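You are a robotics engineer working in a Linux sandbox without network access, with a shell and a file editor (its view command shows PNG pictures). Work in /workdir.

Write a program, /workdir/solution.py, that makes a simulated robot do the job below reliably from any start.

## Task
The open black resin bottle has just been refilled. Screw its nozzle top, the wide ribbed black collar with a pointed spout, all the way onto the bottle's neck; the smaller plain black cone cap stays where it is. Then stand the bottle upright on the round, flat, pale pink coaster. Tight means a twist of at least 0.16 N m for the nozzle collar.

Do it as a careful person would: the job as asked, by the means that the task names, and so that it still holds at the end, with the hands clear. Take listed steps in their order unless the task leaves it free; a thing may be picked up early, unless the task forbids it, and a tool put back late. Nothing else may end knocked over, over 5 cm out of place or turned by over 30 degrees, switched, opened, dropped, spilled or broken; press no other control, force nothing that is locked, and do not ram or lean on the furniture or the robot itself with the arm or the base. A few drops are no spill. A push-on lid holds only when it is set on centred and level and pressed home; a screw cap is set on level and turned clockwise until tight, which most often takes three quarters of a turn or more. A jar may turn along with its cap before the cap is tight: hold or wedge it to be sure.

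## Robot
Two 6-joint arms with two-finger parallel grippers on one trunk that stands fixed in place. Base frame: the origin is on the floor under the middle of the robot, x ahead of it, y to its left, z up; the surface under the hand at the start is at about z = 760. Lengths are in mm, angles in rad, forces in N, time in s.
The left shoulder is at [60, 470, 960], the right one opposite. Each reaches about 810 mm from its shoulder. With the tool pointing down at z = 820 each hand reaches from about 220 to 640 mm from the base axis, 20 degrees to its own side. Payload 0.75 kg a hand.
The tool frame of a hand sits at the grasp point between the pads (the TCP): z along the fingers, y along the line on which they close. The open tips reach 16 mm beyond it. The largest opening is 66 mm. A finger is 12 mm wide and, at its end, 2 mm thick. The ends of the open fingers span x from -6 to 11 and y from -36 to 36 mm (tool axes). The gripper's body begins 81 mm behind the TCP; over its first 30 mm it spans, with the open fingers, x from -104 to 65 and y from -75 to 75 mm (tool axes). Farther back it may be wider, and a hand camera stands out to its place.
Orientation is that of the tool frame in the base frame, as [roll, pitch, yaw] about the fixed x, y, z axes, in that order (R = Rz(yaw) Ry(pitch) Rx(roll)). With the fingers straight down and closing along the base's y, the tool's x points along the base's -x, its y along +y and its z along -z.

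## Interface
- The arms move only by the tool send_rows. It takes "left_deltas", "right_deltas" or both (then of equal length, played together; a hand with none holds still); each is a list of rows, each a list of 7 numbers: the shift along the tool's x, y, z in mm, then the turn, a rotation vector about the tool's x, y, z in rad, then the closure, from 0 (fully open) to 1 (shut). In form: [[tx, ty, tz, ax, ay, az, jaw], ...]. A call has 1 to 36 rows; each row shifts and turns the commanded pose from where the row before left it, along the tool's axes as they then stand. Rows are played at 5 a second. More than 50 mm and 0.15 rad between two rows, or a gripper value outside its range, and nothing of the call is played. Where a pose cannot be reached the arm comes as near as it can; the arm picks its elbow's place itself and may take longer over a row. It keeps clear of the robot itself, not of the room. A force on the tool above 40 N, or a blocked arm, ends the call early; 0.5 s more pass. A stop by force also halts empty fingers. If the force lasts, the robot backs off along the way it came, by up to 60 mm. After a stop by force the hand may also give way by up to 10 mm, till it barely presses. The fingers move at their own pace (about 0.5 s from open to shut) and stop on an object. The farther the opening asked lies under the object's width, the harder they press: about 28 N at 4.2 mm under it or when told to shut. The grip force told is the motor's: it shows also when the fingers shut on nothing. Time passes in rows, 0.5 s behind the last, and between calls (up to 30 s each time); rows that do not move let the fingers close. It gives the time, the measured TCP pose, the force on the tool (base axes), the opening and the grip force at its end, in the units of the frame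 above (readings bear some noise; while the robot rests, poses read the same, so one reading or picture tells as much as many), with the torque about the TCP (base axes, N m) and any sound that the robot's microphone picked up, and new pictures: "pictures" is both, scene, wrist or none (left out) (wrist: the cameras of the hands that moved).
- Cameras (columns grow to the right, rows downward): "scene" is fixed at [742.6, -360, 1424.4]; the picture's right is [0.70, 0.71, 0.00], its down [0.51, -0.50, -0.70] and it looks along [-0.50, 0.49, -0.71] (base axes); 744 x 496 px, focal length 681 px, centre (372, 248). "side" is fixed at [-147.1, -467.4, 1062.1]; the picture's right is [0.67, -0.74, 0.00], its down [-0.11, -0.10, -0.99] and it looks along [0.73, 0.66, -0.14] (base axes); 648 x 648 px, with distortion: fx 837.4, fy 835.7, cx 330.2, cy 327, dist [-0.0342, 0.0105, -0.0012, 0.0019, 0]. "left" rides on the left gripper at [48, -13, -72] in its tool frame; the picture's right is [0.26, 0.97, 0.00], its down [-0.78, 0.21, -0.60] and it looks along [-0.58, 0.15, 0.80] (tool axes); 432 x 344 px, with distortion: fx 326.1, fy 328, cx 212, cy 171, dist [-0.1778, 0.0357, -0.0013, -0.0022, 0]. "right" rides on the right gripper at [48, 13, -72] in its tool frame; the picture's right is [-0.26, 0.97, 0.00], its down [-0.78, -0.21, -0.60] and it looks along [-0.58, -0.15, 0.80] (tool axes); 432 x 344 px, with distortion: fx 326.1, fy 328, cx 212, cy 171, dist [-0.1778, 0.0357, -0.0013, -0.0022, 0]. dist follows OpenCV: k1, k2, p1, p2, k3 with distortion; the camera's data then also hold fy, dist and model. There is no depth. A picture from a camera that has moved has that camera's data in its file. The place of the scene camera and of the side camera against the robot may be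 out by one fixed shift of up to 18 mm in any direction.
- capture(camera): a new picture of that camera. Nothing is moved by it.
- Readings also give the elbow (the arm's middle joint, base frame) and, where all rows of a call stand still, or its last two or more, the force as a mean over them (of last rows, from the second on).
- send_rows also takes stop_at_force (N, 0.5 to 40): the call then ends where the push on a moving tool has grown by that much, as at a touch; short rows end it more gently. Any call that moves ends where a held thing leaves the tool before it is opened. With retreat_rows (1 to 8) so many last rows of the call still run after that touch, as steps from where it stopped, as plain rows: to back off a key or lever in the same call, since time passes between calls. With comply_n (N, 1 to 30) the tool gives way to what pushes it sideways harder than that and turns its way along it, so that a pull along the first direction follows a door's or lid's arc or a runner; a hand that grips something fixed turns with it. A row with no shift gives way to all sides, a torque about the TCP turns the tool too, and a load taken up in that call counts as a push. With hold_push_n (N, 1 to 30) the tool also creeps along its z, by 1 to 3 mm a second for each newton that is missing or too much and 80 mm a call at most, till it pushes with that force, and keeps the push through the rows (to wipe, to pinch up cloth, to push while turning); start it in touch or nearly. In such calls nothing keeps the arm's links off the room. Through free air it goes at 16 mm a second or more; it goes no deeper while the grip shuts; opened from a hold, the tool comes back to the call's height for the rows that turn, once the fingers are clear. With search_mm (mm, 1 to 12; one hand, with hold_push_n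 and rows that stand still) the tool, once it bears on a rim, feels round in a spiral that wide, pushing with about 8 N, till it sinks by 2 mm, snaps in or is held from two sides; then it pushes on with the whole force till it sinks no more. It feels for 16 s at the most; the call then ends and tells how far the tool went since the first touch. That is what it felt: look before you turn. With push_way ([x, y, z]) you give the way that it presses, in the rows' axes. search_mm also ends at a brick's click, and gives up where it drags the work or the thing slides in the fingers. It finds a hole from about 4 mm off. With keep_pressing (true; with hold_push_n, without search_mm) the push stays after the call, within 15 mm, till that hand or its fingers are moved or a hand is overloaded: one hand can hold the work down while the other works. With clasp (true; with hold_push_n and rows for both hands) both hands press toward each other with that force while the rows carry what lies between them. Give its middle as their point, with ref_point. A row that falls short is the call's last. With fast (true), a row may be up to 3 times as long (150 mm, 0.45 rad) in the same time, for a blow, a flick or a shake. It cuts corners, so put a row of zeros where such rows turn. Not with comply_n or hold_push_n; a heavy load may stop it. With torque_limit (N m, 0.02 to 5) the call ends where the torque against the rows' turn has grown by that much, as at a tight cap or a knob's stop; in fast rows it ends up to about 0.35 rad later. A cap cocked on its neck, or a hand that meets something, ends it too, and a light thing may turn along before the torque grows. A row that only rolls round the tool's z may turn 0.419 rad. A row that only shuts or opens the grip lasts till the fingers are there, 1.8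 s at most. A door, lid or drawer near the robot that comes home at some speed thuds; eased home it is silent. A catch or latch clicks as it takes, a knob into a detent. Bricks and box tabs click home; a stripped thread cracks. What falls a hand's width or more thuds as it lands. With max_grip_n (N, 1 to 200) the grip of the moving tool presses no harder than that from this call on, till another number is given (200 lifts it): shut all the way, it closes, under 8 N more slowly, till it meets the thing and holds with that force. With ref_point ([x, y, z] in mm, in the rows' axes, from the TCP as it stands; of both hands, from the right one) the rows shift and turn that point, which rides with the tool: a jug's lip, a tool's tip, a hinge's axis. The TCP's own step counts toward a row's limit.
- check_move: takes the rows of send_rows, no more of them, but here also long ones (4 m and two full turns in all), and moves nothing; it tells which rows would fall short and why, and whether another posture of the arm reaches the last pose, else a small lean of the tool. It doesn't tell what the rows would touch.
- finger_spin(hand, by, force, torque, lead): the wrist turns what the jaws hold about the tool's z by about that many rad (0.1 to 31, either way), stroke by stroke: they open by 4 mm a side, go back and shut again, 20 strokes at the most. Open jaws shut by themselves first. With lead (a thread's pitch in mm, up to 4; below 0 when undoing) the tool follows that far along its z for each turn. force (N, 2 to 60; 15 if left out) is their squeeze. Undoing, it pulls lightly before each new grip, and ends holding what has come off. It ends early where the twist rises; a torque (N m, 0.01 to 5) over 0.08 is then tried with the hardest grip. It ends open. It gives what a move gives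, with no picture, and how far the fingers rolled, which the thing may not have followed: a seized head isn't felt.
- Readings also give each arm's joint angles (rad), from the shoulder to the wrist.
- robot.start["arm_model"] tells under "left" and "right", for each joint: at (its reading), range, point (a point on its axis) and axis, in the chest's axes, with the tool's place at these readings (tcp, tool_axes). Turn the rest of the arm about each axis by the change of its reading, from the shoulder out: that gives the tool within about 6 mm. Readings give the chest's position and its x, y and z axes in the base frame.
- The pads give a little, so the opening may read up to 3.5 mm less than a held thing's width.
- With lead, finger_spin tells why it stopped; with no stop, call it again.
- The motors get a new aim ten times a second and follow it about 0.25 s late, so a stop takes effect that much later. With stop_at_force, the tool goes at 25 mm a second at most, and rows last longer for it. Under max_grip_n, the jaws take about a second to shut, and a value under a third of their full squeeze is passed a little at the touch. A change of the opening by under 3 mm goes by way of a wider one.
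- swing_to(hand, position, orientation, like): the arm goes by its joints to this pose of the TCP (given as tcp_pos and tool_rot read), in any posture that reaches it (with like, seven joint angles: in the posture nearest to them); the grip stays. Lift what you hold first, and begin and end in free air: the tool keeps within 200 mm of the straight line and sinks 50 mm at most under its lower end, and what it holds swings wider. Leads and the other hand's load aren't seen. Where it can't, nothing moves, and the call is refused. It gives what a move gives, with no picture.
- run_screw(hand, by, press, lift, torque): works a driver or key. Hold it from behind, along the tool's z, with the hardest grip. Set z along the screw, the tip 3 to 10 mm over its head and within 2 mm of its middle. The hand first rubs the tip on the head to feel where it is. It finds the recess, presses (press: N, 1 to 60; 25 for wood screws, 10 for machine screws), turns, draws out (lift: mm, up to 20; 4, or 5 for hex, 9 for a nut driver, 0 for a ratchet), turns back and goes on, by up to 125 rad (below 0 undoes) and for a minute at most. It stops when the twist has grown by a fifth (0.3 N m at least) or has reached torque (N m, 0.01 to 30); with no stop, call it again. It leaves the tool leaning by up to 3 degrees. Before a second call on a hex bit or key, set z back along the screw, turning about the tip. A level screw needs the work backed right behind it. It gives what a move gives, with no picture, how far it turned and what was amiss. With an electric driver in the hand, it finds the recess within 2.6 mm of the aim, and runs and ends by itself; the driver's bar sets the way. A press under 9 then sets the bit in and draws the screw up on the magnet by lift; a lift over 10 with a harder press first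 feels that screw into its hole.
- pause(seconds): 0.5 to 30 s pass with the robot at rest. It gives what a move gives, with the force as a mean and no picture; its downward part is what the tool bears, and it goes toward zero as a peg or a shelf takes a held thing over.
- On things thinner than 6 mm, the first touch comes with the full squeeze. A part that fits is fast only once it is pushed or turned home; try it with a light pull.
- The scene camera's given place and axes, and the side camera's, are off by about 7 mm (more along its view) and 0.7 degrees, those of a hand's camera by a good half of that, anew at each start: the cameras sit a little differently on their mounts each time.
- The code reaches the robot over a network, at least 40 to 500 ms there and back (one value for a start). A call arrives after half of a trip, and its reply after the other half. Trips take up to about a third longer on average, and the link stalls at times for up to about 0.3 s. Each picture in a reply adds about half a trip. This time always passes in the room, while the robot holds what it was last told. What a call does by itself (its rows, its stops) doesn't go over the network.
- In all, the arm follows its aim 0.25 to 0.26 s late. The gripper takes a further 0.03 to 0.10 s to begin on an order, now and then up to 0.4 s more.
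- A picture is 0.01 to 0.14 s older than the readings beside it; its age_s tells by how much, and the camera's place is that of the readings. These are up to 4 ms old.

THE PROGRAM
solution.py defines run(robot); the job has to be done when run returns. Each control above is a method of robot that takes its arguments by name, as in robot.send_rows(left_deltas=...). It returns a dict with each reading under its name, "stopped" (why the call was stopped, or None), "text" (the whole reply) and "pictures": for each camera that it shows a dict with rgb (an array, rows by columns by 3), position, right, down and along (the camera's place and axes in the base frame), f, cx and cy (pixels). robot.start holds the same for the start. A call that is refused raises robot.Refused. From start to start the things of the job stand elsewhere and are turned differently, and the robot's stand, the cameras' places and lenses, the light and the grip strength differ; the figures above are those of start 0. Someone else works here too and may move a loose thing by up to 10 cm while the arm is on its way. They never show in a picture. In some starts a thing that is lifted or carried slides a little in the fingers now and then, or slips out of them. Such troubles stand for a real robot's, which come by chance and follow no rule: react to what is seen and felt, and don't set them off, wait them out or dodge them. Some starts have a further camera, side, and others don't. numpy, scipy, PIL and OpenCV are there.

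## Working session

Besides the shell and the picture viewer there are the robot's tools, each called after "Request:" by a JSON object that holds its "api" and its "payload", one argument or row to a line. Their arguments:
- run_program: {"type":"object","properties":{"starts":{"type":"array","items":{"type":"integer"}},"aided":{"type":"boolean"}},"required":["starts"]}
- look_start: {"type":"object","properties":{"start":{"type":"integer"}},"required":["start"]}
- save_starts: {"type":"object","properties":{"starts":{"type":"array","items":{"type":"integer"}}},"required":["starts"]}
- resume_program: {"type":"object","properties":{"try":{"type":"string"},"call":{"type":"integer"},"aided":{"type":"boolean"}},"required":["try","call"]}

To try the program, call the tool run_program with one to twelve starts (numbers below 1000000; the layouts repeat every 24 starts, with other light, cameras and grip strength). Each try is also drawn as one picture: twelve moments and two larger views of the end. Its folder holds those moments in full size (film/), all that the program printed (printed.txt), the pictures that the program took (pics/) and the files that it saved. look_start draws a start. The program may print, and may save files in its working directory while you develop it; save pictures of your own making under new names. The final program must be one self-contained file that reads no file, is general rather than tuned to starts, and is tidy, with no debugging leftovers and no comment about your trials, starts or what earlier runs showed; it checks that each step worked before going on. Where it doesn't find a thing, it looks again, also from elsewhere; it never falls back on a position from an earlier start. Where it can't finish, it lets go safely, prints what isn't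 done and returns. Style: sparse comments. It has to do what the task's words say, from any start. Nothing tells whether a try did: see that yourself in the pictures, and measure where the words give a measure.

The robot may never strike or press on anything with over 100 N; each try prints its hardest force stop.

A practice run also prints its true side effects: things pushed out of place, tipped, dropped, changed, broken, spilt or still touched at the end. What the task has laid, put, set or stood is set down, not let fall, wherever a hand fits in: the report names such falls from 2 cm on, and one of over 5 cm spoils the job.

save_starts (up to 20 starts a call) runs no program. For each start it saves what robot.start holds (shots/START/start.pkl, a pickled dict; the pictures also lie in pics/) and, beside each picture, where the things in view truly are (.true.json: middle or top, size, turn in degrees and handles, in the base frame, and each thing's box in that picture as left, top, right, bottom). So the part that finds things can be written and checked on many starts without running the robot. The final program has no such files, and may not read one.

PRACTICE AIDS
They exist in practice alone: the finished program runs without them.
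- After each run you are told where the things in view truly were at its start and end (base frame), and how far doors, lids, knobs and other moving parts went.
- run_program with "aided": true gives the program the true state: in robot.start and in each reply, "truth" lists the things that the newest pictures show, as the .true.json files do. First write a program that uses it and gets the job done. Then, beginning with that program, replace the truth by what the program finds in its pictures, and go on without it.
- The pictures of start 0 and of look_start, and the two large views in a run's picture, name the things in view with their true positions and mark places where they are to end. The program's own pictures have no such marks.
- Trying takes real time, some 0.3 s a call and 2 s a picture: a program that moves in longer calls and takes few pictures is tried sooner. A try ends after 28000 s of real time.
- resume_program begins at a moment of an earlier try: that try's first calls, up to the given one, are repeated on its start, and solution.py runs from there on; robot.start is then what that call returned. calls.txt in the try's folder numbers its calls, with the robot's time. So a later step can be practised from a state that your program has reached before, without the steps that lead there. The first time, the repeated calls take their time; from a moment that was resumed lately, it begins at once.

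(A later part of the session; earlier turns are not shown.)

```bash
cd /workdir; ls; cat b.sh; wc -l src/*; cat src/10_base.py src/20_things.py
```

```text
__pycache__
b.sh
dev
gm.py
kin0.py
mkold.py
mont.py
pics
pnp0.py
runs
shots
solution.py
src
start0
summ.py
v
cat /workdir/src/[1-9]*.py > /workdir/solution.py; python3 -m py_compile /workdir/solution.py
  374 src/10_base.py
  152 src/20_things.py
  137 src/30_rig.py
  238 src/40_bench.py
  213 src/50_job.py
   40 src/90_debug.py
 1154 total
"""Screws the nozzle top onto the resin bottle and stands the bottle on the coaster.

The wood grain of the bench ties all pictures together, which calibrates arms and cameras.
Things are located by fitting their outlines. One hand holds the bottle, the other screws.
"""
import cv2
import numpy as np
from scipy import ndimage
from scipy.spatial import cKDTree
from scipy.spatial.transform import Rotation

BENCH = 760.0
UP = np.array([0.0, 0.0, 1.0])
MAP_CORNER = np.array([152.0, -648.0])
MAP_SIZE = (704, 1152)


class Trouble(Exception):
    """A step did not work."""


def unit(v):
    return v / np.maximum(np.linalg.norm(v, axis=-1, keepdims=True), 1e-9)


def turn(vector):
    return cv2.Rodrigues(np.asarray(vector, float))[0]


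def turn_vector(matrix):
    return Rotation.from_matrix(matrix).as_rotvec()


def frame(axes, origin):
    pose = np.eye(4)
    pose[:3, :3], pose[:3, 3] = axes, origin
    return pose


def shifted(pose, shift):
    return frame(pose[:3, :3], pose[:3, 3] + shift)


def placed(pose, points):
    return np.asarray(points) @ pose[:3, :3].T + pose[:3, 3]


def nudged(pose, step):
    return frame(turn(step[3:]) @ pose[:3, :3], pose[:3, 3] + step[:3])


def gap(pose, origin):
    """The step that nudges origin to pose."""
    return np.r_[pose[:3, 3] - origin[:3, 3], turn_vector(pose[:3, :3] @ origin[:3, :3].T)]


def standing(xy, z=BENCH):
    return frame(np.eye(3), [xy[0], xy[1], z])


def angle(a, b):
    return np.degrees(np.arccos(np.clip(unit(a) @ unit(b), -1, 1)))


def pointing(heading, pitch, roll=0.0):
    """Tool axes for fingers that dip by pitch toward heading (degrees)."""
    heading, pitch, roll = np.radians([heading, pitch, roll])
    return turn(UP * heading) @ turn([0, np.pi / 2 + pitch, 0]) @ turn(UP * roll)


def slopes(function, size, step=1e-5):
    value = function(np.zeros(size))
    return value, np.array([(function(d) - value) / step for d in np.eye(size) * step]).T


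class Arm:
    """An arm as its motors read it, and as it truly stands."""

    # Expected spread of the errors: joint zeros, the arm's foot, the camera's mount.
    SPREAD = np.r_[.02, .02, .02, .07, .07, .07, 6, 6, 6, .008, .008, .008, 4, 4, 4, .006, .006, .006]
    # How far each joint rests off its aim after turning forward, and how much more after turning back.
    LAG = np.array([-2, 3, 3, -1.5, -4, -3]) / 1000
    PLAY = np.array([3.5, 38, 12, 4, 7, 6]) / 1000

    def __init__(self, name, start):
        model, chest = start["arm_model"][name], np.array(start["chest position"])
        self.name = name
        self.used = [j for j, axis in enumerate(model["axis"]) if any(axis)]
        self.at, self.limits = (np.array(model[key])[self.used] for key in ("at", "range"))
        self.points = np.array(model["point"])[self.used] + chest
        self.axes = unit(np.array(model["axis"])[self.used])
        self.home = frame(turn(turn_vector(np.array(model["tool_axes"]).T)), model["tcp"] + chest)
        self.shoulder = self.points[1]
        self.side = np.sign(self.shoulder[1])
        self.errors = np.zeros(len(self.SPREAD))
        self.jaw, self.load, self.grasp = 0.0, None, None
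        self.read(start)
        self.aim, self.lag = self.q.copy(), self.LAG.copy()
        self.mount = np.linalg.inv(self.chain(self.q)[0]) @ camera_pose(start["pictures"][name])

    def chain(self, q):
        """The tool's pose by the motors, and its Jacobian."""
        rot, shift, points, axes = np.eye(3), np.zeros(3), [], []
        for point, axis, by in zip(self.points, self.axes, q - self.at):
            points.append(rot @ point + shift)
            axes.append(rot @ axis)
            rot = rot @ turn(axis * by)
            shift = points[-1] - rot @ point
        pose, axes = frame(rot, shift) @ self.home, np.array(axes)
        return pose, np.r_[np.cross(axes, pose[:3, 3] - np.array(points)).T, axes.T]

    def read(self, reply):
        """Takes over a reply; the finer pose reading sharpens the coarse joint readings."""
        q = np.array(reply[self.name + "_joint angles"])[self.used]
        told = frame(Rotation.from_euler("xyz", reply[self.name + "_tool_rot"]).as_matrix(),
                     reply[self.name + "_tcp_pos"])
        self.q = self.sharpened(q, told)
        self.opening = reply[self.name + "_opening"]

    def sharpened(self, q, told):
        pose, jacobian = self.chain(q)
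        weight = np.repeat([1 / 0.08, 1 / 0.0005], 3)
        rows = np.r_[jacobian * weight[:, None], np.eye(6) / 0.001]
        return q + np.linalg.lstsq(rows, np.r_[gap(told, pose) * weight, np.zeros(6)], rcond=None)[0]

    def tool(self, q=None, errors=None):
        q = self.q if q is None else q
        errors = self.errors if errors is None else errors
        foot = nudged(frame(np.eye(3), self.shoulder), errors[6:12])
        return foot @ shifted(self.chain(q + errors[:6])[0], -self.shoulder)

    def camera(self, q, errors=None):
        errors = self.errors if errors is None else errors
        return self.tool(q, errors) @ nudged(self.mount, errors[12:18])

    def solve(self, pose, seed=None):
        """Joint readings at which the tool truly has this pose, or None."""
        q = self.guess(pose) if seed is None else seed.copy()
        weight = np.repeat([1.0, 200.0], 3)
        for _ in range(40):
            miss = gap(pose, self.tool(q)) * weight
            if np.abs(miss).max() < 0.02:
                inside = (q > self.limits[:, 0] + 0.04) & (q < self.limits[:, 1] - 0.04)
                return q if inside.all() and q[2] > 0.4 else None
            jacobian = self.chain(q + self.errors[:6])[1] * weight[:, None]
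            step = np.linalg.solve(jacobian.T @ jacobian + 4 * np.eye(6), jacobian.T @ miss)
            q = q + step * min(1, 0.4 / np.abs(step).max())
        return None

    def guess(self, pose):
        wrist = pose[:3, 3] - 200 * pose[:3, 2] - self.shoulder
        bend = np.arccos(min(np.linalg.norm(wrist) / 606, 0.99))
        lean = np.arctan2(np.hypot(*wrist[:2]), wrist[2]) - bend - 0.196
        q = np.array([-self.side * np.arctan2(wrist[1], wrist[0]), lean, 2 * bend + 0.196, 0, 0, 0])
        rest = self.chain(q)[0][:3, :3].T @ pose[:3, :3]
        way = 1 if rest[0, 2] >= 0 else -1
        q[3] = -self.side * np.arctan2(way * rest[1, 2], way * rest[0, 2])
        q[4] = way * np.arccos(np.clip(rest[2, 2], -1, 1))
        q[5] = -self.side * turn_vector(self.chain(q)[0][:3, :3].T @ pose[:3, :3])[2]
        return q - self.errors[:6]

    def heading(self, point):
        return np.degrees(np.arctan2(point[1] - self.shoulder[1], point[0] - self.shoulder[0]))

    def distance(self, points):
        return np.linalg.norm(np.asarray(points)[..., :2] - self.shoulder[:2], axis=-1)


def camera_pose(picture):
    axes = np.array([picture["right"], picture["down"], picture["along"]]).T
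    return frame(turn(turn_vector(axes)), picture["position"])


def sample(image, pixels):
    return ndimage.map_coordinates(image, [pixels[..., 1], pixels[..., 0]], order=1, mode="nearest")


class View:
    """A picture and the best known pose of its camera."""

    def __init__(self, name, picture, arm=None):
        self.name, self.arm = name, arm
        self.rgb = np.asarray(picture["rgb"], np.float32)
        self.size = np.array(self.rgb.shape[1::-1])
        self.focal = np.array([picture["f"], picture.get("fy", picture["f"])], float)
        self.centre = np.array([picture["cx"], picture["cy"]]) - 0.5
        self.dist = np.array(picture.get("dist", np.zeros(5)), float)
        self.told = self.pose = camera_pose(picture)
        if arm:
            self.q = arm.sharpened(arm.q, self.told @ np.linalg.inv(arm.mount))
            self.pose = arm.camera(self.q)
        red, _, blue = cv2.split(cv2.GaussianBlur(self.rgb, (0, 0), 1.5) + 3)
        self.wood = (red > 1.1 * blue) & (red > 0.4 * np.percentile(red, 90))
        self.dark, self.pale = self.contrasts(np.log(red / blue))
        self.grain = self.bare = None

    def contrasts(self, warmth):
        """Two images that are about 1 on wood, and under 0.4 on black and on pale things."""
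        wood = self.wood if self.wood.sum() > 2000 else np.ones_like(self.wood)
        usual = np.percentile(self.rgb[wood], 60, axis=0) + 1
        wood = wood & (warmth > 0.7 * np.median(warmth[wood]))
        blue = cv2.GaussianBlur(self.rgb[..., 2], (0, 0), 0.7) + 1
        sums = cv2.resize(np.dstack([blue * wood, wood]), None, fx=1 / 8, fy=1 / 8, interpolation=cv2.INTER_AREA)
        sums = cv2.GaussianBlur(sums, (0, 0), 4) + [0.01 * usual[2], 0.01]
        nearby = cv2.resize(sums[..., 0] / sums[..., 1], tuple(self.size))
        dark = (self.rgb[..., 0] + 1) / usual[0]
        pale = np.where(dark < 0.25, 0.5, np.minimum(nearby / blue, 1.1) ** 2)
        return dark.astype(np.float32), pale.astype(np.float32)

    def project(self, points):
        local = (points - self.pose[:3, 3]) @ self.pose[:3, :3]
        x, y = (np.clip(local[..., k] / np.maximum(local[..., 2], 1e-3), -5, 5) for k in (0, 1))
        k1, k2, p1, p2, k3 = self.dist
        r = np.minimum(x * x + y * y, 2.0)
        gain = 1 + r * (k1 + r * (k2 + r * k3))
        return self.centre + self.focal * np.stack([x * gain + 2 * p1 * x * y + p2 * (r + 2 * x * x),
                                                    y * gain + 2 * p2 * x * y + p1 * (r + 2 * y * y)], -1)

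    def shows(self, pixels, margin=2):
        return ((pixels >= margin) & (pixels <= self.size - 1 - margin)).all(-1)

    def rays(self, cells):
        points = np.c_[cells + MAP_CORNER, np.full(len(cells), BENCH)]
        return unit((points - self.pose[:3, 3]) @ self.pose[:3, :3])

    def flatten(self):
        """Draws the wood grain as seen from straight above, one pixel to the millimetre."""
        x, y = (MAP_CORNER[k] + 1.5 + 4 * np.arange(MAP_SIZE[k] // 4) for k in (0, 1))
        points = np.stack([*np.meshgrid(x, y), np.full((len(y), len(x)), BENCH)], -1)
        steep = unit(self.pose[:3, 3] - points)[..., 2] > 0.35
        pixels = cv2.resize(self.project(points).astype(np.float32), MAP_SIZE)
        wood = cv2.erode(self.wood.astype(np.uint8), np.ones((7, 7), np.uint8), borderValue=0)
        self.bare = cv2.remap(wood, pixels, None, cv2.INTER_NEAREST) & cv2.resize(steep.astype(np.uint8), MAP_SIZE)
        grey = self.rgb.mean(2)
        excess = self.focal[0] / (self.pose[2, 3] - BENCH)
        if excess > 1.5:
            grey = cv2.GaussianBlur(grey, (0, 0), 0.4 * min(excess, 5))
        grey = np.log(cv2.remap(grey, pixels, None, cv2.INTER_CUBIC).clip(0) + 5)
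        mask = self.bare.astype(np.float32)

        def blur(image, sigma):
            return cv2.GaussianBlur(image * mask, (0, 0), sigma) / (cv2.GaussianBlur(mask, (0, 0), sigma) + 1e-6)

        grain = blur(grey, 0.8) - blur(grey, 5)
        grain *= mask / np.sqrt(blur(grain ** 2, 8) + 1e-5)
        self.grain = np.clip(128 + 40 * grain, 0, 255).astype(np.uint8)


def on_bench(rays, pose):
    ways = rays @ pose[:3, :3].T
    return pose[:3, 3] + ways * (BENCH - pose[2, 3]) / np.minimum(ways[:, 2:], -0.05)


def likeness(a, b, window):
    a, b = a.astype(np.float32) - 128, b.astype(np.float32) - 128
    ab, aa, bb = (cv2.blur(image, (window, window)) for image in (a * b, a * a, b * b))
    return ab / np.sqrt(np.maximum(aa * bb, 1e5))


class Calibration:
    """Adjusts cameras and arms until all pictures agree on the bench's grain."""

    def __init__(self, arms):
        self.arms, self.views, self.links = arms, [], []

    def rebuild(self, views):
        self.views, self.links = self.views + views, []
        self.link_by_features()
        self.adjust([40, 20, 10, 5, 3, 2, 1, 1])
        self.links = []
        for k, view in enumerate(self.views):
            view.flatten()
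            self.link_by_flow(view, self.views[:k], 8)
        self.adjust([1, 0.5, 0.5, 0.5])

    def add(self, view):
        view.flatten()
        if self.link_by_flow(view, self.views, 4):
            self.views.append(view)
            self.adjust([3, 1, 0.5])

    def ties(self, arm):
        """How many of this arm's pictures agree with others."""
        return len({id(view) for a, b, rays_a, rays_b in self.links for view in (a, b) if view.arm is arm
                    and np.median(np.abs(self.mismatch(a.pose, b.pose, rays_a, rays_b))) < 0.4})

    def link_by_features(self):
        sift, matcher, known = cv2.SIFT_create(1500, 3, 0.02, 20), cv2.BFMatcher(), []
        for view in self.views:
            view.flatten()
            keys, marks = sift.detectAndCompute(view.grain, view.bare)
            if len(keys) < 30:
                continue
            cells = np.array([key.pt for key in keys])
            for other, other_cells, other_marks in known:
                pairs = np.array([(m.queryIdx, m.trainIdx) for m, n in matcher.knnMatch(marks, other_marks, 2)
                                  if m.distance < 0.8 * n.distance], int).reshape(-1, 2)
                here, there = cells[pairs[:, 0]], other_cells[pairs[:, 1]]
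                near = np.linalg.norm(here - there, axis=1) < 80
                self.link(view, other, here[near], there[near], 2.0)
            known.append((view, cells, marks))

    def link_by_flow(self, view, others, most):
        made = 0
        for other in sorted(others, key=lambda o: -np.count_nonzero((o.bare & view.bare)[::8, ::8])):
            shared = cv2.erode(view.bare & other.bare, np.ones((15, 15), np.uint8))
            spacing = int(np.clip(np.sqrt(np.count_nonzero(shared) / 300), 6, 20))
            here = (np.argwhere(shared[::spacing, ::spacing])[:, ::-1] * spacing).astype(np.float32, order="C")
            if len(here) < 20 or made == most:
                break
            there, found, error = cv2.calcOpticalFlowPyrLK(view.grain, other.grain, here, None,
                                                           winSize=(21, 21), maxLevel=2)
            good = (found[:, 0] > 0) & (error[:, 0] < 25) & (np.linalg.norm(there - here, axis=1) < 12)
            made += self.link(view, other, here[good], there[good], 0.8)
        return made

    def link(self, view, other, here, there, tolerance):
        if len(here) < 16:
            return False
        agree = cv2.findHomography(here, there, cv2.RANSAC, tolerance)[1][:, 0] > 0
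        if agree.sum() < 16:
            return False
        self.links.append((view, other, view.rays(here[agree]), other.rays(there[agree])))
        return True

    @staticmethod
    def mismatch(pose_a, pose_b, rays_a, rays_b):
        a, b = on_bench(rays_a, pose_a), on_bench(rays_b, pose_b)
        blur = np.hypot(*(((p - pose[:3, 3]) ** 2).sum(1) / (pose[2, 3] - BENCH)
                          for p, pose in ((a, pose_a), (b, pose_b))))
        return ((a - b)[:, :2] * 400 / blur[:, None]).ravel()

    def adjust(self, tolerances):
        count, size = len(self.views), len(Arm.SPREAD)
        slot = {view: 6 * k + np.arange(6) for k, view in enumerate(self.views)}
        slot.update({arm: 6 * count + size * k + np.arange(size) for k, arm in enumerate(self.arms)})
        total = 6 * count + size * len(self.arms)

        def include(index, miss, jacobian, weight):
            normal[np.ix_(index, index)] += jacobian.T @ (jacobian * weight[:, None])
            pull[index] -= jacobian.T @ (weight * miss)

        for tolerance in tolerances:
            normal, pull = np.zeros((total, total)), np.zeros(total)
            for a, b, rays_a, rays_b in self.links:
                miss, jacobian = slopes(lambda d: self.mismatch(nudged(a.pose, d[:6]), nudged(b.pose, d[6:]),
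                                                                rays_a, rays_b), 12)
                include(np.r_[slot[a], slot[b]], miss, jacobian, 2 / (tolerance + miss ** 2 / tolerance) ** 2)
            for view in self.views:
                arm = view.arm
                if arm:
                    miss, jacobian = slopes(lambda d: gap(nudged(view.pose, d[:6]),
                                                          arm.camera(view.q, arm.errors + d[6:])), 6 + size)
                    weight = np.repeat([0.3, 0.001], 3) ** -2
                    include(np.r_[slot[view], slot[arm]], miss, jacobian, weight / (1 + weight @ miss ** 2 / 30))
                else:
                    include(slot[view], gap(view.pose, view.told), np.eye(6), np.repeat([11, 0.008], 3) ** -2)
            for arm in self.arms:
                include(slot[arm], arm.errors, np.eye(size), Arm.SPREAD ** -2)
            step = np.linalg.solve(normal, pull)
            for view in self.views:
                view.pose = nudged(view.pose, step[slot[view]])
            for arm in self.arms:
                arm.errors = arm.errors + step[slot[arm]]

    def bare_bench(self):
        """Map of where pictures from different places show the same grain."""
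        votes = np.zeros(MAP_SIZE[::-1], int)
        for k, view in enumerate(self.views):
            view.flatten()
            for other in self.views[:k]:
                if np.linalg.norm(gap(view.pose, other.pose)[:3]) > 80:
                    votes += (likeness(view.grain, other.grain, 15) > 0.65) & (view.bare & other.bare > 0)
        return votes >= 2


class Shape:
    """A round thing, given by its profile: (radius, height) from the foot to the top."""

    def __init__(self, name, profile, black=True):
        self.name, self.black = name, black
        self.profile = np.array(profile, float)
        self.radius, self.height = self.profile.max(0)
        around = np.linspace(0, 2 * np.pi, 60, endpoint=False)
        self.spokes = np.c_[np.cos(around), np.sin(around), 0 * around]
        self.rings = self.profile[:, :1, None] * self.spokes + self.profile[:, 1:, None] * UP
        self.cloud = np.concatenate([np.interp(z, *self.profile.T[::-1]) * self.spokes[::4] + z * UP
                                     for z in np.linspace(0, self.height, 16)])

    def contrast(self, view):
        return view.dark if self.black else view.pale

    def mask(self, view, pose, zoom=1):
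        rings = ((view.project(placed(pose, self.rings)) + 0.5) * zoom - 0.5) * 16
        mask = np.zeros(view.size[::-1] * zoom, np.uint8)
        for k in range(len(rings) - 1):
            hull = cv2.convexHull(np.round(rings[k:k + 2].reshape(-1, 2)).astype(np.int32))
            cv2.fillConvexPoly(mask, hull, 1, shift=4)
        return mask

    def outline(self, view, pose):
        """Points on the outline: in space, in the picture, and their outward ways there."""
        eye = (view.pose[:3, 3] - pose[:3, 3]) @ pose[:3, :3]
        sides = np.diff(np.r_[[[0, 0]], self.profile, [[0, self.height]]], axis=0)
        normals = unit(sides[:, ::-1] * [1, -1])
        points, outward = [], []
        for k, ring in enumerate(self.rings):
            below, above = (n[0] * self.spokes + n[1] * UP for n in normals[k:k + 2])
            rim = (below * (eye - ring)).sum(1) * (above * (eye - ring)).sum(1) < 0
            way = unit(np.cross(np.cross(UP, self.spokes), eye - ring))
            way *= np.sign((way * (below + above)).sum(1))[:, None]
            rim &= np.arange(len(ring)) % max(1, round(14 / self.profile[k, 0])) == 0
            points += list(ring[rim])
            outward += list(way[rim])
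        for (radius, z), side, normal in zip(self.profile, sides[1:-1], normals[1:-1]):
            cosine = (normal[0] * radius + normal[1] * (z - eye[2])) / max(normal[0] * np.hypot(*eye[:2]), 1e-6)
            count = int(np.linalg.norm(side) / 2)
            for way in (-1, 1) if abs(cosine) < 1 else ():
                bearing = np.arctan2(eye[1], eye[0]) + way * np.arccos(cosine)
                spoke = np.array([np.cos(bearing), np.sin(bearing), 0])
                points += [(radius + side[0] * t) * spoke + (z + side[1] * t) * UP
                           for t in (np.arange(count) + 0.5) / max(count, 1)]
                outward += [normal[0] * spoke + normal[1] * UP] * count
        points = placed(pose, np.reshape(points, (-1, 3)))
        pixels = view.project(points)
        ways = unit(view.project(points + 0.1 * np.reshape(outward, (-1, 3)) @ pose[:3, :3].T) - pixels)
        outer = (sample(self.mask(view, pose, 2), (pixels + 1.5 * ways) * 2 + 0.5) == 0) | ~view.shows(pixels)
        return points[outer], pixels[outer], ways[outer]

    def edges(self, view, image, pixels, ways, reach):
        """How far outward of each outline point the picture's edge lies, and whether there is one."""
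        offsets = np.arange(-reach - 3, reach + 3.01, 0.5)
        spots = pixels[:, None] + offsets[:, None] * ways[:, None]
        along = ways[:, None, ::-1] * [1, -1]
        values = sum(sample(image, spots + k * along) for k in (-1, 0, 1)) / 3
        inner, outer = values[:, :-10], values[:, 10:]
        rise = values[:, 7:-3] - values[:, 3:-7]
        valid = (inner < 0.45) & (outer - inner > 0.14) & (outer > 1.8 * inner) & view.shows(spots[:, 5:-5], 3)
        peak = valid[:, 1:-1] & (rise[:, 1:-1] >= rise[:, :-2]) & (rise[:, 1:-1] > rise[:, 2:])
        merit = peak * rise[:, 1:-1] / (1 + (offsets[6:-6] / reach) ** 2)
        best, each = merit.argmax(1), np.arange(len(pixels))
        before, top, after = (rise[each, best + k] for k in range(3))
        fine = 0.25 * (after - before) / np.maximum(2 * top - before - after, 1e-6)
        return offsets[best + 6] + np.clip(fine, -0.5, 0.5), merit[each, best] > 0.04

    def fit(self, views, pose, spread=(20, 20, 0, 0, 0, 0), reaches=(6, 4, 2.5, 1.5, 1, 0.5), axes=np.eye(3)):
        """Moves pose, as far as spread allows along and about axes, until the outline lies on the edges."""
        start, images = pose, [self.contrast(view) for view in views]
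        axes = np.kron(np.eye(2), axes)
        prior = axes @ np.diag(np.maximum(spread, 1e-5) ** -2.0) @ axes.T
        for reach in reaches:
            normal, pull = prior.copy(), -prior @ gap(pose, start)
            for view, image in zip(views, images):
                points, pixels, ways = self.outline(view, pose)
                if not view.shows(pixels).any():
                    continue
                scale = view.focal[0] / np.linalg.norm(points.mean(0) - view.pose[:3, 3])
                offset, found = self.edges(view, image, pixels, ways, max(2, round(reach * scale)))
                levers = points - pose[:3, 3]
                jacobian = slopes(lambda d: (view.project(points + d[:3] + np.cross(d[3:], levers)) * ways).sum(1), 6)[1]
                noise = np.hypot(0.7, 0.7 * scale)
                weight = found / (1 + (offset / max(0.7, 0.5 * reach * scale)) ** 2) ** 2 / noise ** 2
                normal += jacobian.T @ (jacobian * weight[:, None])
                pull += jacobian.T @ (weight * offset)
            pose = nudged(pose, np.linalg.solve(normal, pull))
        return pose

    def evidence(self, view, pose):
        """The shares of the outline that the picture confirms and that it contradicts."""
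        points, pixels, ways = self.outline(view, pose)
        shown = view.shows(pixels, 4)
        if not shown.any():
            return 0.0, 0.0
        image = self.contrast(view)
        scale = view.focal[0] / np.linalg.norm(points.mean(0) - view.pose[:3, 3])
        slack = max(0.9, 0.8 * scale)
        offset, found = self.edges(view, image, pixels, ways, round(2 * slack))
        good = shown & found & (np.abs(offset) < slack)
        bad = shown & ~good & (sample(image, pixels - (slack + 1) * ways) > 0.6)
        return good.mean(), bad.mean()

    def merit(self, views, pose):
        return sum(max(good - 2 * bad, -0.5) for good, bad in (self.evidence(view, pose) for view in views))

    def candidates(self, view, most=4):
        """Places where this thing may stand, by one picture."""
        image = self.contrast(view)
        cells = np.stack(np.meshgrid(*(MAP_CORNER[k] + np.arange(0, MAP_SIZE[k], 3) for k in (0, 1))), -1)
        feet = np.dstack([cells, np.full(cells.shape[:2], BENCH)])
        middle = view.project(feet + 0.2 * self.height * UP)
        likely = view.shows(middle) & (sample(cv2.erode(image, np.ones((5, 5))), middle) < 0.5)
        feet = feet[likely]
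        toward = unit((view.pose[:3, 3] - feet) * [1, 1, 0])
        across = np.cross(UP, toward)

        def filled(radius, bearing, z):
            pixels = view.project(feet + radius * (np.cos(bearing) * toward + np.sin(bearing) * across) + z * UP)
            return np.where(view.shows(pixels), np.clip(2 - sample(image, pixels) / 0.3, 0, 1), 0.5)

        bearings = np.linspace(-1, 1, 9) * (1.6 if self.black else 2.8)
        foot = np.mean([filled(self.radius - 3, b, 3) - filled(self.radius + 4, b, 3) for b in bearings], 0)
        spine = np.mean([filled(0, 0, z) for z in np.linspace(0.1, 0.9, 6) * self.height], 0)
        score = np.zeros(likely.shape)
        score[likely] = foot * spine
        peaks = np.argwhere((score == ndimage.maximum_filter(score, 9)) & (score > 0.35))
        return [standing(cells[i, j]) for i, j in sorted(peaks, key=lambda p: -score[p[0], p[1]])[:most]]

    def search(self, views):
        """The standing pose that these pictures support best, and its merit."""
        found = []
        for view in views:
            for pose in self.candidates(view):
                pose = self.fit([view], pose, reaches=(4, 2, 1))
                found.append((self.merit([view], pose), pose))
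        poses = []
        for _, pose in sorted(found, key=lambda pair: -pair[0]):
            if len(poses) < 4 and all(np.linalg.norm(pose - other) > 8 for other in poses):
                poses.append(self.fit(views, pose, reaches=(3, 1.5, 1)))
        return max(((pose, self.merit(views, pose)) for pose in poses), key=lambda pair: pair[1], default=(None, 0))


BOTTLE = Shape("bottle", [(19.3, 0), (20.1, 2.5), (20.1, 77.2), (19.1, 80.3), (17, 82.5), (11.1, 89), (11.1, 103)])
NOZZLE = Shape("nozzle top", [(14.1, 0), (14.1, 22.1), (8.6, 24.5), (8.6, 30.8), (9.7, 31.4), (9.7, 33),
                              (7.2, 35), (2, 67.3)])
CLOSED_BOTTLE = Shape("closed bottle", np.r_[BOTTLE.profile[:-2], [[12, 88]], NOZZLE.profile + [0, 88.5]])
COASTER = Shape("coaster", [(44.7, 4.5), (44.7, 6)], black=False)
```

```bash
cd /workdir; cat src/30_rig.py src/90_debug.py
```

```text
SHOULDER, ROLL = np.eye(6)[[1, 5]]


class Rig:
    """Moves the arms by their true poses and takes pictures."""

    BACK_OFF = Arm.PLAY + np.array([7, 18, 10, 12, 12, 10]) / 1000

    def __init__(self, robot):
        self.robot, self.reply = robot, robot.start
        self.arms = {name: Arm(name, robot.start) for name in ("left", "right")}
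        self.calibration = Calibration(list(self.arms.values()))
        self.first = {name: View(name, picture, self.arms.get(name))
                      for name, picture in robot.start["pictures"].items()}
        self.fixed = [name for name in self.first if name not in self.arms]

    def look(self, name, calibrate=True):
        view = View(name, self.robot.capture(camera=name)["pictures"][name], self.arms.get(name))
        if not view.arm:
            view.pose = self.first[name].pose
        elif calibrate:
            self.calibration.add(view)
        return view

    def take(self, reply):
        self.reply = reply
        for arm in self.arms.values():
            arm.read(reply)
        return reply

    @staticmethod
    def rows(arm, aims):
        rows = []
        for aim in aims:
            way = gap(arm.chain(aim)[0], arm.chain(arm.aim)[0])
            count = int(max(np.linalg.norm(way[:3]) / 48, np.linalg.norm(way[3:]) / 0.145)) + 1
            for between in np.linspace(arm.aim, aim, count + 1)[1:]:
                step = np.linalg.inv(arm.chain(arm.aim)[0]) @ arm.chain(between)[0]
                rows.append(np.round([*step[:3, 3], *turn_vector(step[:3, :3]), arm.jaw], 7).tolist())
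                arm.aim = between
        return rows

    def play(self, paths, **options):
        """Sends each arm's aim through its joint values; tells whether all rows were played."""
        rows = {arm: self.rows(arm, aims) for arm, aims in paths.items()}
        length = max(map(len, rows.values()))
        rows = {arm.name + "_deltas": own + [[0] * 6 + [arm.jaw]] * (length - len(own)) for arm, own in rows.items()}
        for first in range(0, length, 36):
            reply = self.take(self.robot.send_rows(**{key: own[first:first + 36] for key, own in rows.items()},
                                                   **options))
            if reply["stopped"] or any("out of reach" in key for key in reply):
                for arm in paths:
                    arm.aim = arm.q.copy()
                return False
        return True

    @staticmethod
    def lead(arm, path):
        """Aims that lead each joint along its path by as much as it lags."""
        q, lag, aims = arm.q, arm.q - arm.aim, []
        for target in path:
            q, lag = target, np.clip(lag - 6 * (target - q), arm.lag, arm.lag + arm.PLAY)
            aims.append(q - lag)
        return aims

    @staticmethod
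    def joints(arm, pose, seed):
        q = arm.solve(pose, seed)
        if q is None:
            raise Trouble(f"the {arm.name} hand cannot reach {np.round(pose[:3, 3])}")
        return q

    def line(self, arm, poses, step):
        """Aims that carry the tool straight through these true poses."""
        q, path = arm.q, []
        for pose in poses:
            origin = arm.tool(q)
            way = gap(pose, origin)
            count = int(max(np.linalg.norm(way[:3]) / step, np.linalg.norm(way[3:]) / min(0.11, step / 60))) + 1
            for share in np.arange(1, count + 1) / count:
                q = self.joints(arm, nudged(origin, way * share), q)
                path.append(q)
        return self.lead(arm, path)

    def drive(self, arm, aims, **options):
        if not self.play({arm: aims}, **options):
            raise Trouble(f"the {arm.name} hand was stopped: {self.reply['stopped'] or 'out of reach'}")

    def move(self, arm, *poses, step=20, **options):
        self.drive(arm, self.line(arm, poses, step), **options)

    def settle(self, arm, pose, within=1.0):
        """Backs off and comes again, all joints turning forward, until the tool rests at this pose."""
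        q = self.joints(arm, pose, arm.q)
        for attempt in range(7):
            self.drive(arm, [q - arm.lag - self.BACK_OFF * share for share in (.5, 1, 1, .8, .6, .4, .2, .1, 0)])
            arm.lag += (arm.q - q) / (1.5 + 0.7 * attempt)
            miss = gap(arm.tool(), pose)
            dbg('   settle', arm.name, miss * [1, 1, 1, 57, 57, 57], (arm.q - arm.aim) * 1000)
            if np.linalg.norm(miss * [1, 1, 0.4, 30, 30, 10]) < within * 1.18 ** attempt:
                return
        raise Trouble(f"the {arm.name} hand does not come to rest where it should")

    def swing(self, arm, q):
        pose, like = arm.chain(q)[0], np.zeros(7)
        like[arm.used] = q
        reply = self.take(self.robot.swing_to(
            hand=arm.name, position=pose[:3, 3].tolist(), like=like.tolist(),
            orientation=Rotation.from_matrix(pose[:3, :3]).as_euler("xyz").tolist()))
        arm.aim, arm.lag = arm.q.copy() if reply["stopped"] else q, arm.LAG.copy()
        if reply["stopped"]:
            raise Trouble(f"the {arm.name} hand was stopped: {reply['stopped']}")

    @staticmethod
    def ascent(arm, q):
        """The path on which the shoulder alone lifts the hand over everything on the bench."""
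        path = [q]
        while arm.tool(path[-1])[2, 3] < BENCH + 200 and len(path) < 25:
            path.append(path[-1] - 0.035 * SHOULDER)
        return path

    def rise(self, arm):
        path = self.ascent(arm, arm.q)[1:]
        if path:
            self.drive(arm, self.lead(arm, path))

    def travel(self, arm, q):
        path = self.ascent(arm, q)[::-1]
        self.rise(arm)
        self.swing(arm, path[0] - 0.02 * SHOULDER)
        self.drive(arm, self.lead(arm, path + path[-1:]))

    def grip(self, arm, opening, **options):
        arm.jaw = 1 - opening / 66
        self.drive(arm, [arm.aim] * 3, **options)


import pickle as _pk, time as _tm, traceback as _tb, os as _os
np.set_printoptions(precision=2, suppress=True, linewidth=200)
class _Log:
    def __init__(s, robot):
        s.r = robot; s.Refused = robot.Refused; s.old = []; s.truth = {}
        if robot.start['clock'] > 0:
            d, n = open('/workdir/dev/resume.txt').read().split()
            s.old = _pk.load(open(f'/workdir/runs/{d}/log.pkl', 'rb'))[:int(n) + 1]
        s.start = s.old[0][2] if s.old else robot.start
        s.log = [('start', {}, s.start)]
    def __getattr__(s, name):
        def call(**k):
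            try:
                if len(s.log) < len(s.old):
                    o = s.old[len(s.log)]; r = o[2]
                    assert o[0] == name and o[1].get('camera') == k.get('camera'), (len(s.log), o[0], name)
                    if 'refused' in r: raise s.Refused(r['refused'])
                else: r = getattr(s.r, name)(**k)
            except s.Refused as e:
                s.log.append((name, k, {'refused': str(e)})); print('  REFUSED', name, e); raise
            s.log.append((name, k, r))
            known = ('text','clock','tcp_pos','tool_rot','contact_force','mean force','_torque','_opening','gripper_force','joint angles','_elbow','joints allow','chest ','truth','pictures','taken')
            x = {a: b for a, b in r.items() if b and not any(w in a for w in known)}
            if x: print('  #%d' % (len(s.log) - 1), name, r.get('clock'), x)
            for t in r.get('truth') or []:
                if t['name'] in ('resin bottle', 'nozzle collar', 'resin coaster') and s.truth.get(t['name']) != t:
                    s.truth[t['name']] = t; print('  #%d TRUE' % (len(s.log) - 1), *[v for a, v in t.items() if a != 'size'])
            return r
        return call
def dbg(*a): print('#%d' % (len(_L.log) - 1), *a)
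_run = run
def run(robot):
    global _L
    _L = _Log(robot); t = _tm.time(); c = _tm.process_time()
    try: _run(_L)
    except Exception: print(_tb.format_exc())
    finally:
        _pk.dump(_L.log, open('log.pkl', 'wb')); print('calls %d real %.0f cpu %.0f' % (len(_L.log) - 1, _tm.time() - t, _tm.process_time() - c))
```

```bash
cd /workdir; cat src/40_bench.py
```

```text
def box(*spans):
    sides = [np.linspace(low, high, int((high - low) / 12) + 2) for low, high in spans]
    return np.stack(np.meshgrid(*sides), -1).reshape(-1, 3)


# The open hand as points in the tool frame: fingers, then rail, cameras and wrist.
FINGERS = np.array([[x, side * y, z] for side in (-1, 1) for z in np.linspace(16, -80, 9)
                    for x in (-10 + z / 6, 12 - z / 6) for y in (33, 41 - z / 3)])
BODY = np.r_[box((-30, 30), (-75, 75), (-111, -81)), box((35, 65), (-28, 28), (-90, -72)),
             box((-110, -60), (-22, 22), (-135, -96)), box((-30, 30), (-30, 30), (-230, -111))]
HAND = np.r_[FINGERS, BODY]

# Tool places of the left hand with heading, pitch and roll; the right hand mirrors them.
SURVEY = [((300, 300, 1020), 20, 95, 0), ((480, 200, 990), 33, 55, 130), ((380, 160, 960), 15, 65, 0),
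          ((420, 200, 1050), -30, 100, 0), ((500, 260, 980), 100, 85, 0), ((330, 170, 970), 55, 100, 0)]


class Bench:
    """Knows where things are, and picks them up and sets them down."""

    def __init__(self, rig):
        self.rig, self.arms = rig, list(rig.arms.values())
        self.places, self.bare = {}, None

    def other(self, arm):
        return next(other for other in self.arms if other is not arm)

    @staticmethod
    def survey_pose(arm, station):
        (x, y, z), heading, pitch, roll = station
        return frame(pointing(-arm.side * heading, pitch, -arm.side * roll), [x, arm.side * y, z])

    def park(self, arm):
        self.rig.travel(arm, self.rig.joints(arm, self.survey_pose(arm, SURVEY[0]), None))

    def survey(self):
        rig, views = self.rig, []
        for station in SURVEY:
            paths = {arm: rig.line(arm, [self.survey_pose(arm, station)], 30) for arm in self.arms}
            if rig.play({arm: aims + aims[-1:] * 2 for arm, aims in paths.items()}):
                views += [rig.look(name, calibrate=False) for name in rig.arms]
        return views

    def calibrate(self):
        calibration = self.rig.calibration
        calibration.rebuild(list(self.rig.first.values()) + self.survey())
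        dbg('ties', [calibration.ties(arm) for arm in self.arms])
        for arm in self.arms:
            if calibration.ties(arm) < 6:
                cells = np.argwhere(calibration.bare_bench())[:, ::-1] + MAP_CORNER
                if not len(cells):
                    raise Trouble("the bench was not recognised")
                near = cells[arm.distance(cells) <= np.percentile(arm.distance(cells), 40)].mean(0)
                calibration.rebuild(self.look_around(arm, standing(near), calibrate=False))
                self.park(arm)
                dbg('ties', [calibration.ties(arm) for arm in self.arms])
        if min(map(calibration.ties, self.arms)) < 3:
            raise Trouble("the cameras could not be calibrated")
        self.bare = calibration.bare_bench()
        for shape in (BOTTLE, NOZZLE, COASTER):
            self.spot(shape, calibration.views)

    def watch(self, arm, place, swerve=0, pitch=75, distance=320):
        """Turns a hand's camera to a place."""
        point, ahead = place[:3, 3] + 40 * UP, [48 - 0.41 * distance, 0, 0.91 * distance - 72]
        for change in (0, -15, 15, -30, 30):
            axes = pointing(arm.heading(point) + swerve, pitch + change)
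            q = arm.solve(frame(axes, np.maximum(point - axes @ ahead, [-np.inf, -np.inf, BENCH + 205])))
            if q is not None and q[4] > 0.3:
                return self.rig.travel(arm, q)

    def look_around(self, arm, place, calibrate=True):
        views = []
        for swerve, pitch, distance in ((-30, 70, 400), (0, 55, 470), (35, 70, 400), (10, 85, 320), (0, 70, 360)):
            self.watch(arm, place, swerve, pitch, distance)
            views.append(self.rig.look(arm.name, calibrate))
        return views

    def pictures(self):
        return [self.rig.look(name) for name in (*self.rig.arms, *self.rig.fixed)]

    def spot(self, shape, views):
        """Notes where these pictures show a thing; tells whether they do."""
        if shape in self.places:
            pose = shape.fit(views, self.places[shape])
            dbg('track', shape.name, pose[:3, 3], np.array([shape.evidence(view, pose) for view in views[-4:]]).ravel())
            if shape.merit(views, pose) > 0.45:
                self.places[shape] = pose
                return True
        pose, merit = shape.search(views)
        dbg('search', shape.name, merit, pose is not None and (pose[:3, 3], pose[:3, 2], np.array([shape.evidence(view, pose) for view in views[-4:]]).ravel()))
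        if merit > 0.6:
            self.places[shape] = pose
        return merit > 0.6

    def find(self, *shapes):
        """Makes sure that these things have a place, surveying the bench anew if need be."""
        for _ in range(2):
            missing = [shape for shape in shapes if shape not in self.places]
            if not missing:
                return
            views = self.survey() + [self.rig.look(name) for name in self.rig.fixed]
            for shape in shapes:
                self.spot(shape, views)
        for shape in shapes:
            if shape not in self.places:
                raise Trouble(f"the {shape.name} was not found")

    def shift_of(self, shape, views):
        """How far a thing has moved since it was last seen."""
        before = self.places[shape]
        if not self.spot(shape, views):
            del self.places[shape]
            raise Trouble(f"the {shape.name} is no longer where it was")
        return np.linalg.norm(gap(self.places[shape], before) * [1, 1, 1, 30, 30, 30])

    def free_place(self, shape, near, suits):
        """The standing place nearest to near that is bare bench and suits."""
        cells = np.stack(np.meshgrid(*(MAP_CORNER[k] + np.arange(MAP_SIZE[k]) for k in (0, 1))), -1)
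        bare = ndimage.binary_closing(self.bare, iterations=3)
        for other, pose in self.places.items():
            away = np.linalg.norm(cells - pose[:2, 3], axis=-1) - other.radius
            bare = bare | (away < 12) if other is shape else bare & (away > 12)
        cells = cells[(ndimage.distance_transform_edt(bare) > shape.radius + 12) & suits(cells)]
        if not len(cells):
            raise Trouble(f"there is no free place for the {shape.name}")
        return standing(cells[np.linalg.norm(cells - near[:2], axis=1).argmin()])

    def choose(self, arm, shape, place, grasps, retreat):
        """The easiest tool pose, with room for the hand, that has the thing at place in one of these grasps."""
        things = [placed(pose, thing.cloud) for thing, pose in self.places.items() if thing.black and thing is not shape]
        hand = placed(self.other(arm).tool(), HAND) if self.other(arm).load else np.zeros((1, 3))
        obstacles, options = cKDTree(np.concatenate([hand, *things])), []
        for rank, grasp in enumerate(grasps):
            for heading in np.radians(np.arange(0, 360, 10)):
                pose = place @ frame(turn(UP * heading), np.zeros(3)) @ grasp
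                if abs(pose[2, 1]) > 0.25 or placed(pose, BODY)[:, 2].min() < BENCH + 5:
                    continue
                q, away = arm.solve(pose), retreat(pose)
                start = None if q is None else arm.solve(away, q)
                if start is None or min(np.sign(q[4]) * np.array([q[4], start[4]])) < 0.2:
                    continue
                room = min(obstacles.query(placed(p, HAND))[0].min() for p in (pose, away))
                if room > 8:
                    cost = 3 * rank + abs(q[3]) + 0.1 * abs(q[5]) + 5 * abs(pose[2, 1]) + max(0, 45 - room) / 15
                    options.append((cost, pose, start))
        if not options:
            raise Trouble(f"the {arm.name} hand has no way to the {shape.name}'s place")
        dbg('choose', shape.name, len(options), min(options, key=lambda option: option[0])[::2])
        return min(options, key=lambda option: option[0])[1:]

    def pick(self, arm, shape):
        """Comes near, looks again, and grips the thing where it is."""
        rig, style = self.rig, STYLES[shape]
        for _ in range(4):
            before = self.places[shape]
            pose, start = self.choose(arm, shape, before, style.grasps, style.retreat)
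            rig.travel(arm, start)
            views = self.pictures()
            moved = self.shift_of(shape, views)
            if moved < 6:
                pose = self.places[shape] @ np.linalg.inv(before) @ pose
                rig.move(arm, shifted(pose, 8 * UP), step=9)
                return self.close(arm, shape, pose)
        raise Trouble(f"the {shape.name} does not stay in place")

    def close(self, arm, shape, pose):
        self.rig.settle(arm, pose, 1.3)
        self.rig.grip(arm, 0, max_grip_n=STYLES[shape].squeeze)
        dbg('closed', shape.name, arm.opening, self.rig.reply[arm.name + '_gripper_force'])
        if not -4.5 < arm.opening - 2 * shape.radius < 2.5:
            raise Trouble(f"the {arm.name} hand missed the {shape.name}")
        thing = np.linalg.inv(arm.tool()) @ self.places[shape]
        arm.load, arm.grasp = shape, np.linalg.inv(shifted(thing, [0, -thing[1, 3], 0]))

    def feel(self, arm):
        if arm.opening < 2 * arm.load.radius - 9:
            shape, arm.load = arm.load, None
            raise Trouble(f"the {shape.name} slipped out of the {arm.name} hand")

    def measure(self, arm, views):
        """Sees how the held thing sits in the fingers, and gives its pose."""
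        self.feel(arm)
        shape, tool, fits = arm.load, arm.tool(), []
        for lean, sunk in ((0, 0), (0, 7), (0.2, 3), (-0.2, 3), (0.4, 3), (-0.4, 3)):
            pose = shifted(tool @ frame(turn([0, lean, 0]), np.zeros(3)) @ np.linalg.inv(arm.grasp), -sunk * UP)
            pose = shape.fit(views, pose, (4, 1, 4, 0.015, 0.1, 0.015), axes=tool[:3, :3])
            fits.append((shape.merit(views, pose) - 0.03 * bool(fits), pose))
        merit, pose = max(fits, key=lambda fit: fit[0])
        dbg('measure', shape.name, np.array([fit[0] for fit in fits]), 'change', gap(np.linalg.inv(tool) @ pose, np.linalg.inv(arm.grasp)) * [1, 1, 1, 57, 57, 57], pose[:3, 3], pose[:2, 2] * 57)
        if merit > 0.2:
            arm.grasp = np.linalg.inv(pose) @ tool
        return tool @ np.linalg.inv(arm.grasp)

    def lower(self, arm, place):
        """Lowers the held thing until it stands at the height of place."""
        rig = self.rig
        foot = (arm.tool() @ np.linalg.inv(arm.grasp))[2, 3]
        rig.move(arm, shifted(arm.tool(), (place[2, 3] - foot) * UP), step=3)
        for _ in range(10):
            height = arm.tool()[2, 3]
            rig.drive(arm, [arm.aim + k * SHOULDER / arm.distance(place[:3, 3]) for k in (1, 2)])
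            dbg('   lower', (arm.tool() @ np.linalg.inv(arm.grasp))[:3, 3], (arm.q - arm.aim) * 1000)
            if height - arm.tool()[2, 3] < 0.7:
                break
        self.places[arm.load] = standing((arm.tool() @ np.linalg.inv(arm.grasp))[:2, 3], place[2, 3])

    def release(self, arm):
        shape, arm.load = arm.load, None
        self.rig.grip(arm, arm.opening + 6)
        self.rig.grip(arm, 66)
        if shape:
            self.rig.move(arm, STYLES[shape].retreat(arm.tool()), step=10)


class SideGrip:
    """How a bottle is held: by its body, with the fingers almost level."""
    grasps = [frame(pointing(0, 8), [-5, 0, 68])]
    squeeze = 26

    @staticmethod
    def retreat(pose):
        return shifted(pose, 60 * UP - 35 * pose[:3, 2])


class TopGrip:
    """How the nozzle top is held: by its collar, with the spout between the fingers if possible."""
    grasps = [frame(axes, 12 * UP - 9 * axes[:, 2]) for axes in (pointing(0, pitch) for pitch in (90, 70, 50))]
    squeeze = 200

    @staticmethod
    def retreat(pose):
        return shifted(pose, 35 * UP - 35 * pose[:3, 2])


STYLES = {BOTTLE: SideGrip, CLOSED_BOTTLE: SideGrip, NOZZLE: TopGrip}
```

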